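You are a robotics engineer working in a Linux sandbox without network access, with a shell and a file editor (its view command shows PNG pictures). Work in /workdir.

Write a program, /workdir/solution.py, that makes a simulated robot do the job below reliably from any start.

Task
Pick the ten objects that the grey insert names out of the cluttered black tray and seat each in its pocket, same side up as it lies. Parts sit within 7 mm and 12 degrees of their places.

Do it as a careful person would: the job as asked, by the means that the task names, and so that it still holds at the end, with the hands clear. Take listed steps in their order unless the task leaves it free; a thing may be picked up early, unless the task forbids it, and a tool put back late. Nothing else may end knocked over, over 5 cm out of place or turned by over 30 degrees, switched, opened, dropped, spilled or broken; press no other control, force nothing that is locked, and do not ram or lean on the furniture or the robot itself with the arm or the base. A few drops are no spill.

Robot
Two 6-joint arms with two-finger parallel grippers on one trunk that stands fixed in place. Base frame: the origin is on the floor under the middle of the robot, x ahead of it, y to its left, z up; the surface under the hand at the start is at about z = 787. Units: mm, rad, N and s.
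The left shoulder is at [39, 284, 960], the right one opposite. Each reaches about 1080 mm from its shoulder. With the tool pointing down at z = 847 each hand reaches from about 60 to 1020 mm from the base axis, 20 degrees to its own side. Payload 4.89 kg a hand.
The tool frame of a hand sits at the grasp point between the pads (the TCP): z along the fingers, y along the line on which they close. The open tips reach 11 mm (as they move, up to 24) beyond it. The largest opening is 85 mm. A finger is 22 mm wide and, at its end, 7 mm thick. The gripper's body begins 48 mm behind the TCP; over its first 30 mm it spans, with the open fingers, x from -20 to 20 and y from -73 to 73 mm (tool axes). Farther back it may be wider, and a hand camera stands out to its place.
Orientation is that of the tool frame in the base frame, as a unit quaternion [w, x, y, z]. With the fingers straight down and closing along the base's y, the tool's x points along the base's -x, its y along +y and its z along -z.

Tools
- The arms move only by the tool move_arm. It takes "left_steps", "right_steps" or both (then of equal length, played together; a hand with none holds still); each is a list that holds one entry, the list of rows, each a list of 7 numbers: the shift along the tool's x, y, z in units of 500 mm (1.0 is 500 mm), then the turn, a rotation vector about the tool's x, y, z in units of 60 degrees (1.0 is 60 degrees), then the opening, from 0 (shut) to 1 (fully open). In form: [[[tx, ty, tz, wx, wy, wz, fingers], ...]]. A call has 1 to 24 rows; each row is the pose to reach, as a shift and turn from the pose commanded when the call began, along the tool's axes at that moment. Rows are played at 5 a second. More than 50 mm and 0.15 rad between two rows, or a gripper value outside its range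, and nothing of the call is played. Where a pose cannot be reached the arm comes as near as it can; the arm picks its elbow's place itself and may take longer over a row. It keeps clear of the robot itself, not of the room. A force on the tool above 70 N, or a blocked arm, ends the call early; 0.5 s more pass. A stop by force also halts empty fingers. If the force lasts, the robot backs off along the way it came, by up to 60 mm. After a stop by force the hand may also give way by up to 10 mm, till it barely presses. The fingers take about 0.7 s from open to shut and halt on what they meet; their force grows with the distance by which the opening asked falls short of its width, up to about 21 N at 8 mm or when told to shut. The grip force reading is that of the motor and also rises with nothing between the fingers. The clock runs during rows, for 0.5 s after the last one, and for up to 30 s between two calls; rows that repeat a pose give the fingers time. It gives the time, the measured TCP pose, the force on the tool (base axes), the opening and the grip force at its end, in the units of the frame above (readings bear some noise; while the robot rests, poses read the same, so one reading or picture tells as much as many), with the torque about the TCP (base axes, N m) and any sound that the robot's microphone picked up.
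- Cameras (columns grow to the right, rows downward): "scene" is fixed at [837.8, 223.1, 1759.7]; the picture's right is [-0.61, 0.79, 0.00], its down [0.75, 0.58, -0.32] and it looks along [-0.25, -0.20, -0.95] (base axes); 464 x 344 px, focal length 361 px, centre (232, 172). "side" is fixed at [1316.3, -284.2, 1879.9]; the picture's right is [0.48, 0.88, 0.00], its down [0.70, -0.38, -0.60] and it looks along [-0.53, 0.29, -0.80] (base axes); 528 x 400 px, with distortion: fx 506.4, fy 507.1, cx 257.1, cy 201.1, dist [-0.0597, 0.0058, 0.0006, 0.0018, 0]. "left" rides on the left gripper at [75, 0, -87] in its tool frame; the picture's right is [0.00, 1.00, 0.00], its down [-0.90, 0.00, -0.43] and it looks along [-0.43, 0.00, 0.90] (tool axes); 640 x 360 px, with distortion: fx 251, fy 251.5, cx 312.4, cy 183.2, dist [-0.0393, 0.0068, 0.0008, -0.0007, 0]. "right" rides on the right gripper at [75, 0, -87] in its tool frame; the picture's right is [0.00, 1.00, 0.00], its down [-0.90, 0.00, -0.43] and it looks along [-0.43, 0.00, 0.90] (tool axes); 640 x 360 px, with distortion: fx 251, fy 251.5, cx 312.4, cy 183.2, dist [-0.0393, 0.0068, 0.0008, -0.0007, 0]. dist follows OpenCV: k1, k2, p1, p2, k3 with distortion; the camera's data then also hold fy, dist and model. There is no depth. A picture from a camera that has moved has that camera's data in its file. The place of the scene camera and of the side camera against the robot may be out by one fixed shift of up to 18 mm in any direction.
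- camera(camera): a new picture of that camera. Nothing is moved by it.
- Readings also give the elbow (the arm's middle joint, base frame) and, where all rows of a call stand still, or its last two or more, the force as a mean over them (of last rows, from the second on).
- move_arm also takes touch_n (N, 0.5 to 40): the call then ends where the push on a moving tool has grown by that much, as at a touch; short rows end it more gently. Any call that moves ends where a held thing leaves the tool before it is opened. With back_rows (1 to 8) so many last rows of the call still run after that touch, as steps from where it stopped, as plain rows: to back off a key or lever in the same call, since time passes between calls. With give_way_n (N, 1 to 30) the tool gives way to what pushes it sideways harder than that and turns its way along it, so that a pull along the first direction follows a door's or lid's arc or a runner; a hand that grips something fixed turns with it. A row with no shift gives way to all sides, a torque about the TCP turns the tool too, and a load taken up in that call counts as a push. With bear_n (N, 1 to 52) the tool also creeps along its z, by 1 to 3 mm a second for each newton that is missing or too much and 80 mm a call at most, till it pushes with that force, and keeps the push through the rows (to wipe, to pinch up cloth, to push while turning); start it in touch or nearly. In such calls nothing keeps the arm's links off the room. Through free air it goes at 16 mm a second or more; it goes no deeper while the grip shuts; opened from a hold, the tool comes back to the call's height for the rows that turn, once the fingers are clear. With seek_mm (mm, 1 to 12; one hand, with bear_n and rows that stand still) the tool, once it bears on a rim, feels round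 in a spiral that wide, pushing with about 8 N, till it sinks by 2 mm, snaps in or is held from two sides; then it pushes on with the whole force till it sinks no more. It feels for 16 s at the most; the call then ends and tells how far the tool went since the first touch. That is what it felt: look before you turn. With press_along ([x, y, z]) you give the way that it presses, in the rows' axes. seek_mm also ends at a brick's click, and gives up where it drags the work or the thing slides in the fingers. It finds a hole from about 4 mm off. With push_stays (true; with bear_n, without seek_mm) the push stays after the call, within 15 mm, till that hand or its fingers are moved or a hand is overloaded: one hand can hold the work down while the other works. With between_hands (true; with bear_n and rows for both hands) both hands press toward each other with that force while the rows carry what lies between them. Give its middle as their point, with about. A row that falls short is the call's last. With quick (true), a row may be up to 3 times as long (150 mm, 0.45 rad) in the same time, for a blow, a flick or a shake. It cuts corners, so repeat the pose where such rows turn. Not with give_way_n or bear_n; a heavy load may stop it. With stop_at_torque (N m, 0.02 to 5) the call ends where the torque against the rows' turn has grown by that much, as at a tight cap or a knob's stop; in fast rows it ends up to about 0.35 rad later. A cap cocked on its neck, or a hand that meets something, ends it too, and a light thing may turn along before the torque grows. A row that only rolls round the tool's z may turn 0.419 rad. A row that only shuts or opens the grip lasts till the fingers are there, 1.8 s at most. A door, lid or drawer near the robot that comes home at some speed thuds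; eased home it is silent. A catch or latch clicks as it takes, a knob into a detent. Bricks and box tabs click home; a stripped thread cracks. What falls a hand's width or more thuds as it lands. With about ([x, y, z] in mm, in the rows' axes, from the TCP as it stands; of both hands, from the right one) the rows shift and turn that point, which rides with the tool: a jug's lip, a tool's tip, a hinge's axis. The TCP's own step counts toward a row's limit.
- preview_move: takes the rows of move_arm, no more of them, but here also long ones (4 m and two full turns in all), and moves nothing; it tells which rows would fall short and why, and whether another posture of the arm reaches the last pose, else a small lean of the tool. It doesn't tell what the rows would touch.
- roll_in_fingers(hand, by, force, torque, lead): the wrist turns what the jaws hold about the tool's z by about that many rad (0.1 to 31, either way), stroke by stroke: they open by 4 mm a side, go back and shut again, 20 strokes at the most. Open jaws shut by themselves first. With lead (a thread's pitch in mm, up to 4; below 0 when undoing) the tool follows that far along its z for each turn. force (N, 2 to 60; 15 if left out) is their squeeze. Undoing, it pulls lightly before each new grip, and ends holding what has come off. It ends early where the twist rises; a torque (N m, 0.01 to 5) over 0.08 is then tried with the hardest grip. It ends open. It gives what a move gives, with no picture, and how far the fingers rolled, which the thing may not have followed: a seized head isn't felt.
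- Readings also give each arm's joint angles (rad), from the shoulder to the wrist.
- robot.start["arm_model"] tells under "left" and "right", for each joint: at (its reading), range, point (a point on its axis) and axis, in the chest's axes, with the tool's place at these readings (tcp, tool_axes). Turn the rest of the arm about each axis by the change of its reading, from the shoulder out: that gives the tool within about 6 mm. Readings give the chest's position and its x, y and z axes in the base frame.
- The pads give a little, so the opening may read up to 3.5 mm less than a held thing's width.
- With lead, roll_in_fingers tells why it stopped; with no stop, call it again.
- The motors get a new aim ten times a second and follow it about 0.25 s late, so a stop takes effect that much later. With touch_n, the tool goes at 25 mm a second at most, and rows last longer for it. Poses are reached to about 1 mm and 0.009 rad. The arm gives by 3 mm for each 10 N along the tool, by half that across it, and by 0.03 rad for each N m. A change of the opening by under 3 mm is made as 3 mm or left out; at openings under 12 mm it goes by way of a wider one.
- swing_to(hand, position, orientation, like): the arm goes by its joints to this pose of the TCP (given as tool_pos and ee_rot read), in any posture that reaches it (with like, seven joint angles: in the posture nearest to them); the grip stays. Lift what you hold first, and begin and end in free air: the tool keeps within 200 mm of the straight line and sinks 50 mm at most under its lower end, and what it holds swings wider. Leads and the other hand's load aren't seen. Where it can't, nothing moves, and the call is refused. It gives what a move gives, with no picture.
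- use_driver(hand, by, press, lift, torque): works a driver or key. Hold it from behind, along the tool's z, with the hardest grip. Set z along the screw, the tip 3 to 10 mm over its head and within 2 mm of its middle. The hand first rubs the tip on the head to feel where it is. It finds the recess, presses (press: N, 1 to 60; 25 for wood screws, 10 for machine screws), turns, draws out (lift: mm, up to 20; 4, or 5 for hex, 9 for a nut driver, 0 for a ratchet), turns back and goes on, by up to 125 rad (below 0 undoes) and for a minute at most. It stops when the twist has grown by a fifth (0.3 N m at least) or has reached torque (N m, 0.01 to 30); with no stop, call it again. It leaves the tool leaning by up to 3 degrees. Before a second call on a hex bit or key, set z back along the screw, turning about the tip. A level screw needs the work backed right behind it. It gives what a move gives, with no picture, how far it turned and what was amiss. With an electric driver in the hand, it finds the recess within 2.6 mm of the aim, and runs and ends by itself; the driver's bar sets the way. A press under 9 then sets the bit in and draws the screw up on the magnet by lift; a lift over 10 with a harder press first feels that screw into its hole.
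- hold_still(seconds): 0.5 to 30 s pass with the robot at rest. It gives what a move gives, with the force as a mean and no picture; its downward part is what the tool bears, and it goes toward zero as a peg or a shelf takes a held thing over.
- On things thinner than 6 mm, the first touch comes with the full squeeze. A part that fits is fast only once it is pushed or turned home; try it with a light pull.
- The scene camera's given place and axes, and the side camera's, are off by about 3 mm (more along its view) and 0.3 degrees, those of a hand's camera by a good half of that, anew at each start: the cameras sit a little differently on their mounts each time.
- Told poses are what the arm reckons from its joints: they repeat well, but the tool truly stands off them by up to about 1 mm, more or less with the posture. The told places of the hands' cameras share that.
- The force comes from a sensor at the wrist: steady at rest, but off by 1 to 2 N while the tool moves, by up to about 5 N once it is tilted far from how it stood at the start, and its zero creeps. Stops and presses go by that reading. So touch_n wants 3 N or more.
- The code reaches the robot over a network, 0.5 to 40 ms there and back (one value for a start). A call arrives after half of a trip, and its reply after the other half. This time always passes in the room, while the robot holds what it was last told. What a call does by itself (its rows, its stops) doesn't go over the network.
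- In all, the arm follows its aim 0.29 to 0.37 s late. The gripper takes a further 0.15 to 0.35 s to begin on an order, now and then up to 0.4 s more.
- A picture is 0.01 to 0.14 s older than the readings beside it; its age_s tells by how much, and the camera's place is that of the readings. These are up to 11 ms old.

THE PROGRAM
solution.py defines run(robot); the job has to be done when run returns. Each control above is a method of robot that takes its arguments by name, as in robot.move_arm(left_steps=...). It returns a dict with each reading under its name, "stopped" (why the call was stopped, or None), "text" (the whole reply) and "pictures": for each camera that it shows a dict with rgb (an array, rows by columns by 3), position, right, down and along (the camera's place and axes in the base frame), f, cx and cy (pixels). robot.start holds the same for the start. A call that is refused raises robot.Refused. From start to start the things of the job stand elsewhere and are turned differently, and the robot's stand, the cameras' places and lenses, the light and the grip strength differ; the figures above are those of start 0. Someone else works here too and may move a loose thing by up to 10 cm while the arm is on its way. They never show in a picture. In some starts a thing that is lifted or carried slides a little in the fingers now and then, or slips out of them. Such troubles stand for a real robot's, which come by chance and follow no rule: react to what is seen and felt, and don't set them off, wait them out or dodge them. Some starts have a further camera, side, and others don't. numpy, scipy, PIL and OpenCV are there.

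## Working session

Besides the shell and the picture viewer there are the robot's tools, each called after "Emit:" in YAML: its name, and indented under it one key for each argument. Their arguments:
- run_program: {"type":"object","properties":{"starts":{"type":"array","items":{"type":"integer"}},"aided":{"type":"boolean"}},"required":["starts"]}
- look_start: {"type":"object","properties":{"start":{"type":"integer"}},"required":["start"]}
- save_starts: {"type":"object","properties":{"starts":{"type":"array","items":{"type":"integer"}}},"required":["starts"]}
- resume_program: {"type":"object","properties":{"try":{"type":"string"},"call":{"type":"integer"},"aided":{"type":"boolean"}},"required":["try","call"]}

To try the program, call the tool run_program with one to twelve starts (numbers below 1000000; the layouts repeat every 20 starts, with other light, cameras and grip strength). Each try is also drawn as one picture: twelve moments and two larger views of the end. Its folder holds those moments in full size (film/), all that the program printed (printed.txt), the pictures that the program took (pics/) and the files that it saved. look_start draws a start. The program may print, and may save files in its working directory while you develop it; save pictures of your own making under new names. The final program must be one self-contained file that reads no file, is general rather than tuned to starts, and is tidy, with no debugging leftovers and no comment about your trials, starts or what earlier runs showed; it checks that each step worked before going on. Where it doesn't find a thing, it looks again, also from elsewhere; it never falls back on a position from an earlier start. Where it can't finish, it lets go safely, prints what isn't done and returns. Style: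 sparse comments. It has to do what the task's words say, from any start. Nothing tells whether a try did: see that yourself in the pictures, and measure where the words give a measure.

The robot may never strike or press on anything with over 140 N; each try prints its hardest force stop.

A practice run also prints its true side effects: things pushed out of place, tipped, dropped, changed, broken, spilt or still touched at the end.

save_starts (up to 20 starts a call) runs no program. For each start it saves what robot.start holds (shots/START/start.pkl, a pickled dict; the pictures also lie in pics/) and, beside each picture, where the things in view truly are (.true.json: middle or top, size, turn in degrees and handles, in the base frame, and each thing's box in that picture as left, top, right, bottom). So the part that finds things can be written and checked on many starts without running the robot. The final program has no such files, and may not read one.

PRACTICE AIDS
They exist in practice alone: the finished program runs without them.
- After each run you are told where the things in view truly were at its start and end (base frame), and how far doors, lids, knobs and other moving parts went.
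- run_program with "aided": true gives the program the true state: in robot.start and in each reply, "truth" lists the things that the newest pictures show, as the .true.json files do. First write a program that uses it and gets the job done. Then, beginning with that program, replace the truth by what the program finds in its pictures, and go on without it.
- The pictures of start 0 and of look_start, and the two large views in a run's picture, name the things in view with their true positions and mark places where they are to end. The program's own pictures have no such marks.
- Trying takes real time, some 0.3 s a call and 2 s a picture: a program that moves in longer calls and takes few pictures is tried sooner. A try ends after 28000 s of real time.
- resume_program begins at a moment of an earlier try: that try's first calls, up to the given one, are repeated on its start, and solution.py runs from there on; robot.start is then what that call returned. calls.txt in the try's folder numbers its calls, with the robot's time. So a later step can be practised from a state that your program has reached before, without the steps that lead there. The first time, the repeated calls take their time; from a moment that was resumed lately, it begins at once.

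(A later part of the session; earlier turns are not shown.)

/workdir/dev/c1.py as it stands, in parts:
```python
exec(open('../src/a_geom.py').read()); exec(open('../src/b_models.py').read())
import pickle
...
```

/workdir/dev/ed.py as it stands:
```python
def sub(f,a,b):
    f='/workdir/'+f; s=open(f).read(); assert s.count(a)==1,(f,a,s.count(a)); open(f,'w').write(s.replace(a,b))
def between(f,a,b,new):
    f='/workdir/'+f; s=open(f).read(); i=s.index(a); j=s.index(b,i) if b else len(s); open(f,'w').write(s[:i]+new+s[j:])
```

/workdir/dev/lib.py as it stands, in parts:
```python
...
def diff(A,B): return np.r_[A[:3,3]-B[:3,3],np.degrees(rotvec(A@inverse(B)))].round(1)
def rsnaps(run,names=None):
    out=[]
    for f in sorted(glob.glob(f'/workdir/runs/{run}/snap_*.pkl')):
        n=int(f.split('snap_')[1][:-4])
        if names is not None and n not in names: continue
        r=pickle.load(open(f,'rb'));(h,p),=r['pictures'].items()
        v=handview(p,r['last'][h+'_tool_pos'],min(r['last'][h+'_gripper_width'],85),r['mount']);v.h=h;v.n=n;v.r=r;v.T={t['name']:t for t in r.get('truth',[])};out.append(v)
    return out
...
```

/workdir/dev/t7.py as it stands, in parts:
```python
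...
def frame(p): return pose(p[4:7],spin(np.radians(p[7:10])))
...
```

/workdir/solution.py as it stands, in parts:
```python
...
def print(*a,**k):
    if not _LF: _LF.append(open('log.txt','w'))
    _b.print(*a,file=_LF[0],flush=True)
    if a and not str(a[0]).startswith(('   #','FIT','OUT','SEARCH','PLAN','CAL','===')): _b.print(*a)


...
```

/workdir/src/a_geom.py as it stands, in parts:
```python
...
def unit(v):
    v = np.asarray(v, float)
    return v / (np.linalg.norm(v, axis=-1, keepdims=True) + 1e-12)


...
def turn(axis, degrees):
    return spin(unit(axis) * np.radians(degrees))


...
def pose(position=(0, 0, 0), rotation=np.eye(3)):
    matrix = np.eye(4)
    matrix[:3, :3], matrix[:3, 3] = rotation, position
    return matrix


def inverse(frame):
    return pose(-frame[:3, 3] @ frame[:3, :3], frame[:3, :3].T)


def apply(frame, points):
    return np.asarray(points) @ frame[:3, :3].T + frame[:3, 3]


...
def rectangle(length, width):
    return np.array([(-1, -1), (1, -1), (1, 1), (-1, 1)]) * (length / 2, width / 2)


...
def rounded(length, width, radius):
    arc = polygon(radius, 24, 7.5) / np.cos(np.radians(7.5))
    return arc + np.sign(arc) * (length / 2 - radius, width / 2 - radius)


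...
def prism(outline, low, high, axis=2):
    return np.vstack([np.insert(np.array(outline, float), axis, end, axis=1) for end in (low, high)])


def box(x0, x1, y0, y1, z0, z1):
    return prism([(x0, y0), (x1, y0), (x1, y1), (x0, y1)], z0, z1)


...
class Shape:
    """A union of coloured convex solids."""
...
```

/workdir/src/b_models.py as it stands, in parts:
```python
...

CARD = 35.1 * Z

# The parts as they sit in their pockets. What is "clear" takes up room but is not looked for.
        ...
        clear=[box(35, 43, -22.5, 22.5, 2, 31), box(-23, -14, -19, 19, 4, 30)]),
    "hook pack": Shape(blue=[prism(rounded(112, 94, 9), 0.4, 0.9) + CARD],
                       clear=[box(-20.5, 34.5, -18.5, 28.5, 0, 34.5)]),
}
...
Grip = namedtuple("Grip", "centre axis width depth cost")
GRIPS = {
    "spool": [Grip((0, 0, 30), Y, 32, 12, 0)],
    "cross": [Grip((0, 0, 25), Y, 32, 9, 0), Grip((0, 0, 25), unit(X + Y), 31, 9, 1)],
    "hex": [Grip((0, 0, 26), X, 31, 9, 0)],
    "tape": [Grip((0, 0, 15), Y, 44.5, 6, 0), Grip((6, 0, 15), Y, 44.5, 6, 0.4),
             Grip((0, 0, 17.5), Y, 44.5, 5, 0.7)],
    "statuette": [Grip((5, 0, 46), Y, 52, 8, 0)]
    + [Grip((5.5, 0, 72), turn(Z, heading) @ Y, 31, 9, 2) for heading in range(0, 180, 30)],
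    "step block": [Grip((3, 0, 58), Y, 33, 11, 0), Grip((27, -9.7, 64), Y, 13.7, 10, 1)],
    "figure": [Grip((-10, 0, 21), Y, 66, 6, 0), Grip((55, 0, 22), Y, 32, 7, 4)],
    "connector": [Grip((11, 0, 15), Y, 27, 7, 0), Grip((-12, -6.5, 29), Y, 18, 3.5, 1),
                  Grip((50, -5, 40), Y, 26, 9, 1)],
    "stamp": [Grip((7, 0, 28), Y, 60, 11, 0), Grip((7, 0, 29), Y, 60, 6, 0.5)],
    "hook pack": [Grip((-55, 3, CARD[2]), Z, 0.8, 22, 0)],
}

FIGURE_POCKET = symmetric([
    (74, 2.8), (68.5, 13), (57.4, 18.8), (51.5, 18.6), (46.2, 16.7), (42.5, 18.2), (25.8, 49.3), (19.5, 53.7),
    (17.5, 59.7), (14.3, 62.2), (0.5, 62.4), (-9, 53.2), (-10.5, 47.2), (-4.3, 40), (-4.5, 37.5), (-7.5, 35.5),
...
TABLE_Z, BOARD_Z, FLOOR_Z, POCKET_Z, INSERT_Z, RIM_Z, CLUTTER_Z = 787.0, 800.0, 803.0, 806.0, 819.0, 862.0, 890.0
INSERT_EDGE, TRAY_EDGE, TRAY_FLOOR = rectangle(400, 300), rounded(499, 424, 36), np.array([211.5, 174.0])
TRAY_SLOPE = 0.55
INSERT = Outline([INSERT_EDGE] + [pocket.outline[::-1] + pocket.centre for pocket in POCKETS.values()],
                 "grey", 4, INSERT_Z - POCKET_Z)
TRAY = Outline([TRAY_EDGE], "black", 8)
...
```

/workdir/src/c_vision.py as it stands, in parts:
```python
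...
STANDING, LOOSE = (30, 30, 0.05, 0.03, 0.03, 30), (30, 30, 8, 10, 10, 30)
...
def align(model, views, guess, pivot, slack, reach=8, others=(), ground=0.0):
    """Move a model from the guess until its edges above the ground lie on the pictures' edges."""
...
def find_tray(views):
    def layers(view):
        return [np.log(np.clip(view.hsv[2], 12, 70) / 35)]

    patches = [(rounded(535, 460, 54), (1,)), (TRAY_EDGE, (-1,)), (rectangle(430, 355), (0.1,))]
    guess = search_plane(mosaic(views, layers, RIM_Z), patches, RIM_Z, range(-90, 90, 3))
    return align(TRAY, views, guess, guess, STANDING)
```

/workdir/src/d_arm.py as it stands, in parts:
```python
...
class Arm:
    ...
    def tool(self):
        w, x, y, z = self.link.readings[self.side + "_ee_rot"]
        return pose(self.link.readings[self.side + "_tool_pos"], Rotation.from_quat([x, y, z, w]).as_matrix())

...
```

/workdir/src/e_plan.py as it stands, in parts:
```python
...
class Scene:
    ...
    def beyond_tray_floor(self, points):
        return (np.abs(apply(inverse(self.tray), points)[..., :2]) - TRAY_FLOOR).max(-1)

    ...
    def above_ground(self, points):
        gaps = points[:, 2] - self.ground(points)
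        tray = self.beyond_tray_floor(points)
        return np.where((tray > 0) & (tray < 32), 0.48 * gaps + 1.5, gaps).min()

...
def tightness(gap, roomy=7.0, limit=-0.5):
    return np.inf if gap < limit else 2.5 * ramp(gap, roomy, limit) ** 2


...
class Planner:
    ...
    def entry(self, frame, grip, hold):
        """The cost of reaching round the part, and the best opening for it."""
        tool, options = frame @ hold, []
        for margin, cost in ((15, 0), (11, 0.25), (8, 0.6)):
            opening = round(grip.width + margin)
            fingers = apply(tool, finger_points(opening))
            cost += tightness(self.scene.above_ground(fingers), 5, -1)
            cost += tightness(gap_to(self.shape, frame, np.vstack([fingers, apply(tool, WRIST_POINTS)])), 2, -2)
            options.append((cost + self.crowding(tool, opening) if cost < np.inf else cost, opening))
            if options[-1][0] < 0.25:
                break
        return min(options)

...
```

View /workdir/view/a.png

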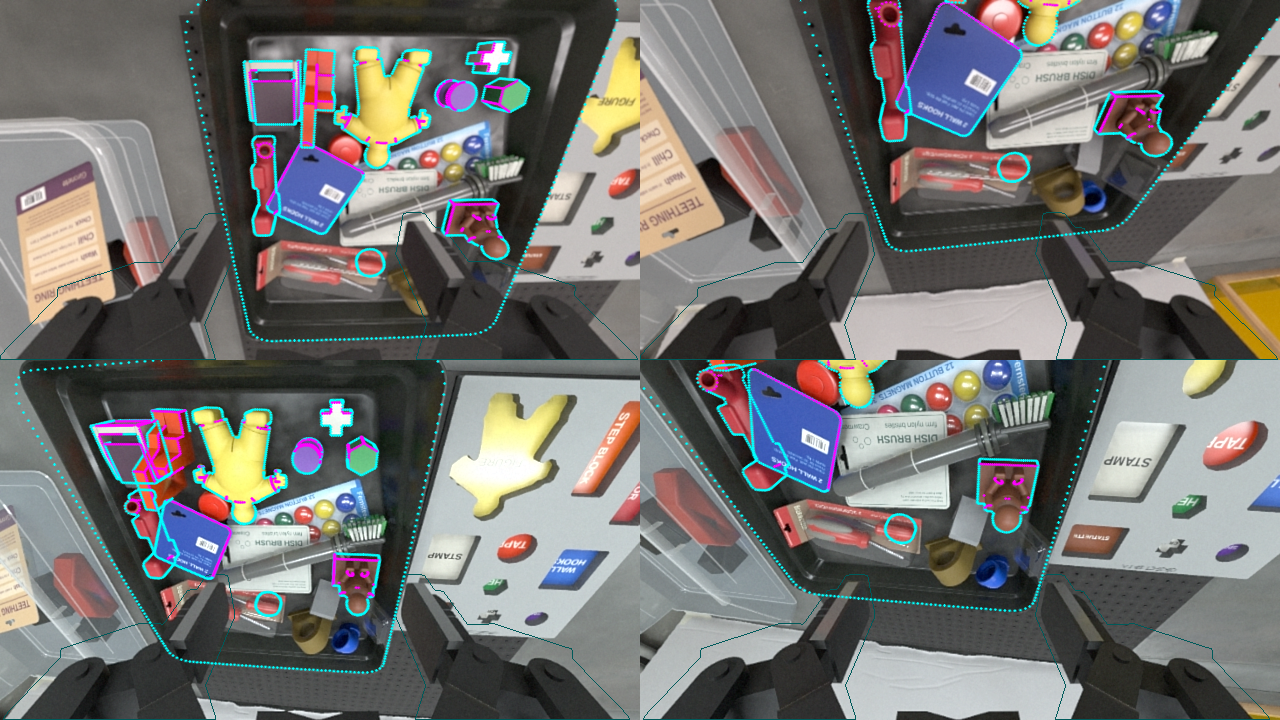

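```bash
cd /workdir/dev; cp -r ../src ../src_bak14; cat > e1.py <<'E'
from ed import *
A,B,C,D,E_,F=('src/'+n for n in('a_geom.py','b_models.py','c_vision.py','d_arm.py','e_plan.py','f_job.py'))
sub(B,'CARD = 35.1 * Z\n','CARD, CARD_SIZE = np.array([-2.5, -1.5, 35.1]), np.array([112.0, 94.0, 0.0])\nBLISTER = CARD + (7, 5, 0)\n')
sub(B,'''prism(rounded(112, 94, 9), 0.4, 0.9) + CARD],
                       clear=[box(-20.5, 34.5, -18.5, 28.5, 0, 34.5)]),''','''prism(rounded(*CARD_SIZE[:2], 9), 0.4, 0.9) + CARD],
                       clear=[prism(rectangle(55, 47), -CARD[2], -0.6) + BLISTER]),''')
between(B,'GRIPS = {','FIGURE_POCKET','''GRIPS = {
    "spool": [Grip((0, 0, 30), Y, 32, 12, 0), Grip((0, 0, 32), Y, 32, 6, 0.5)],
    "cross": [Grip((0, 0, 25), Y, 32, 9, 0), Grip((0, 0, 25), unit(X + Y), 31, 6, 1)],
    "hex": [Grip((0, 0, 26), X, 31, 9, 0), Grip((0, 0, 26), Y, 36, 5, 0.8)],
    "tape": [Grip((0, 0, 15), Y, 44.5, 6, 0), Grip((6, 0, 15), Y, 44.5, 6, 0.4),
             Grip((0, 0, 17.5), Y, 44.5, 5, 0.7)],
    "statuette": [Grip((5, 0, 46), Y, 52, 8, 0), Grip((6.5, 0, 48), X, 28, 6, 1.5)]
    + [Grip((5.5, 0, 72), turn(Z, heading) @ Y, 31, 9, 2) for heading in range(0, 180, 30)],
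    "step block": [Grip((3, 0, 58), Y, 33, 11, 0), Grip((27, -9.7, 64), Y, 13.7, 10, 1),
                   Grip((24, -9.7, 68), X, 49, 8, 3), Grip((3, 8, 52), X, 14.5, 5, 3)],
    "figure": [Grip((-10, 0, 21), Y, 66, 6, 0), Grip((55, 0, 22), Y, 32, 7, 4)],
    "connector": [Grip((11, 0, 15), Y, 27, 7, 0), Grip((-12, -6.5, 29), Y, 18, 3.5, 1),
                  Grip((50, -5, 40), Y, 26, 9, 1), Grip((11, 0, 12.7), Z, 27, 6, 1)],
    "stamp": [Grip((7, 0, 28), Y, 60, 11, 0), Grip((7, 0, 29), Y, 60, 6, 0.5)],
    "hook pack": [Grip(CARD + (-55, 3, 0), Z, 0.8, 22, 0)],
}

''')
between(B,'INSERT_EDGE, TRAY_EDGE','INSERT = Outline','''INSERT_EDGE = rectangle(400, 300)
TRAY_FLOOR, TRAY_SLOPE, TRAY_TAPER = np.array([215.0, 178.0]), 0.5, 1.4e-4
TRAY_EDGE = np.array([(x, y * (1 + TRAY_TAPER * x)) for x, y in rounded(501, 418.7, 33)])
''')
sub(C,'''    return align(TRAY, views, guess, guess, STANDING)''','''    fits = [align(TRAY, views, guess @ pose(rotation=turn(Z, heading)), guess, STANDING) for heading in (0, 180)]
    return max(fits, key=lambda fit: fit.support)''')
sub(E_,'''        return (np.abs(apply(inverse(self.tray), points)[..., :2]) - TRAY_FLOOR).max(-1)''','''        x, y, _ = apply(inverse(self.tray), points).T
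        return np.maximum(np.abs(x) - TRAY_FLOOR[0], np.abs(y) - TRAY_FLOOR[1] * (1 + TRAY_TAPER * x))''')
sub(E_,'(tray < 32), 0.48 * gaps + 1.5, gaps)','(tray < 30), 0.45 * gaps, gaps)')
sub(E_,'cost += tightness(self.scene.above_ground(fingers), 5, -1)','cost += 1.6 * tightness(self.scene.above_ground(fingers), 5, -3)')
E
python e1.py; cat > w2.py <<'E'
from lib import *
for run in ['007_start1','008_start9','014_start22','014_start24','014_start25']:
    try: V=rsnaps(run,range(7,18))
    except Exception as e: print(run,e); continue
    V=[v for v in V if v.tool[2,3]>1000]
    ins=V[-1].r['state']['insert']; t0=V[-1].r['state']['tray']
    t=time.time(); f=find_tray(V); print(run,[v.n for v in V],'start',diff(t0,ins),'find',diff(f.frame,ins),round(f.support,2),round(time.time()-t,1))
    g=align(TRAY,V,f.frame@pose(rotation=turn(Z,180)),f.frame,STANDING); print('    flipped',diff(g.frame,ins),round(g.support,2))
    cover=[(Shape(grey=[prism(rectangle(408,308),-19,0)]),ins)]
    for h in (0,180):
        g=align(TRAY,V,f.frame@pose(rotation=turn(Z,h)),f.frame,STANDING,8,cover); print('    covered',diff(g.frame,ins),round(g.support,2))
E
python w2.py
```

```text
007_start1 invalid literal for int() with base 10: '000_fing'
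008_start9 [8, 10, 15, 17] start [  31.9 -372.4   43.    -0.     0.    -0.7] find [  32.4 -379.6   43.     0.     0.    -0.6] 0.69 0.4
    flipped [  35.8 -378.4   43.     0.     0.  -178.7] 0.53
    covered [  32.1 -383.3   43.     0.     0.    -0.7] 0.69
    covered [  30.7 -381.2   43.    -0.     0.   176.7] 0.55
014_start22 [8, 10, 15, 17] start [  14.3 -390.1   43.     0.    -0.    -0.8] find [  28.2 -379.9   43.1    0.     0.    -0.5] 0.9 0.3
    flipped [  28.2 -378.1   43.1   -0.1    0.   179.5] 0.56
    covered [  28.1 -380.3   43.1   -0.    -0.    -0.5] 0.93
    covered [  28.3 -374.8   43.1   -0.1    0.   179.5] 0.62
014_start24 [8, 10, 15, 17] start [  27.1 -373.1   43.     0.    -0.    -0.3] find [  28.7 -380.9   43.     0.     0.    -0.4] 0.84 0.2
    flipped [  27.7 -378.7   43.    -0.     0.  -179.5] 0.51
    covered [  28.  -382.5   43.     0.     0.    -0.5] 0.78
    covered [  28.2 -376.8   43.    -0.     0.  -180. ] 0.54
014_start25 [8, 10, 15, 17] start [  34.2 -390.4   43.     0.    -0.     0.3] find [  33.8 -384.9   43.    -0.    -0.     0.4] 0.86 0.2
    flipped [  34.7 -381.4   43.     0.    -0.1 -178.9] 0.49
    covered [  34.  -384.9   43.    -0.1   -0.     0.3] 0.86
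    covered [  35.5 -385.    43.     0.     0.1  177. ] 0.69
```

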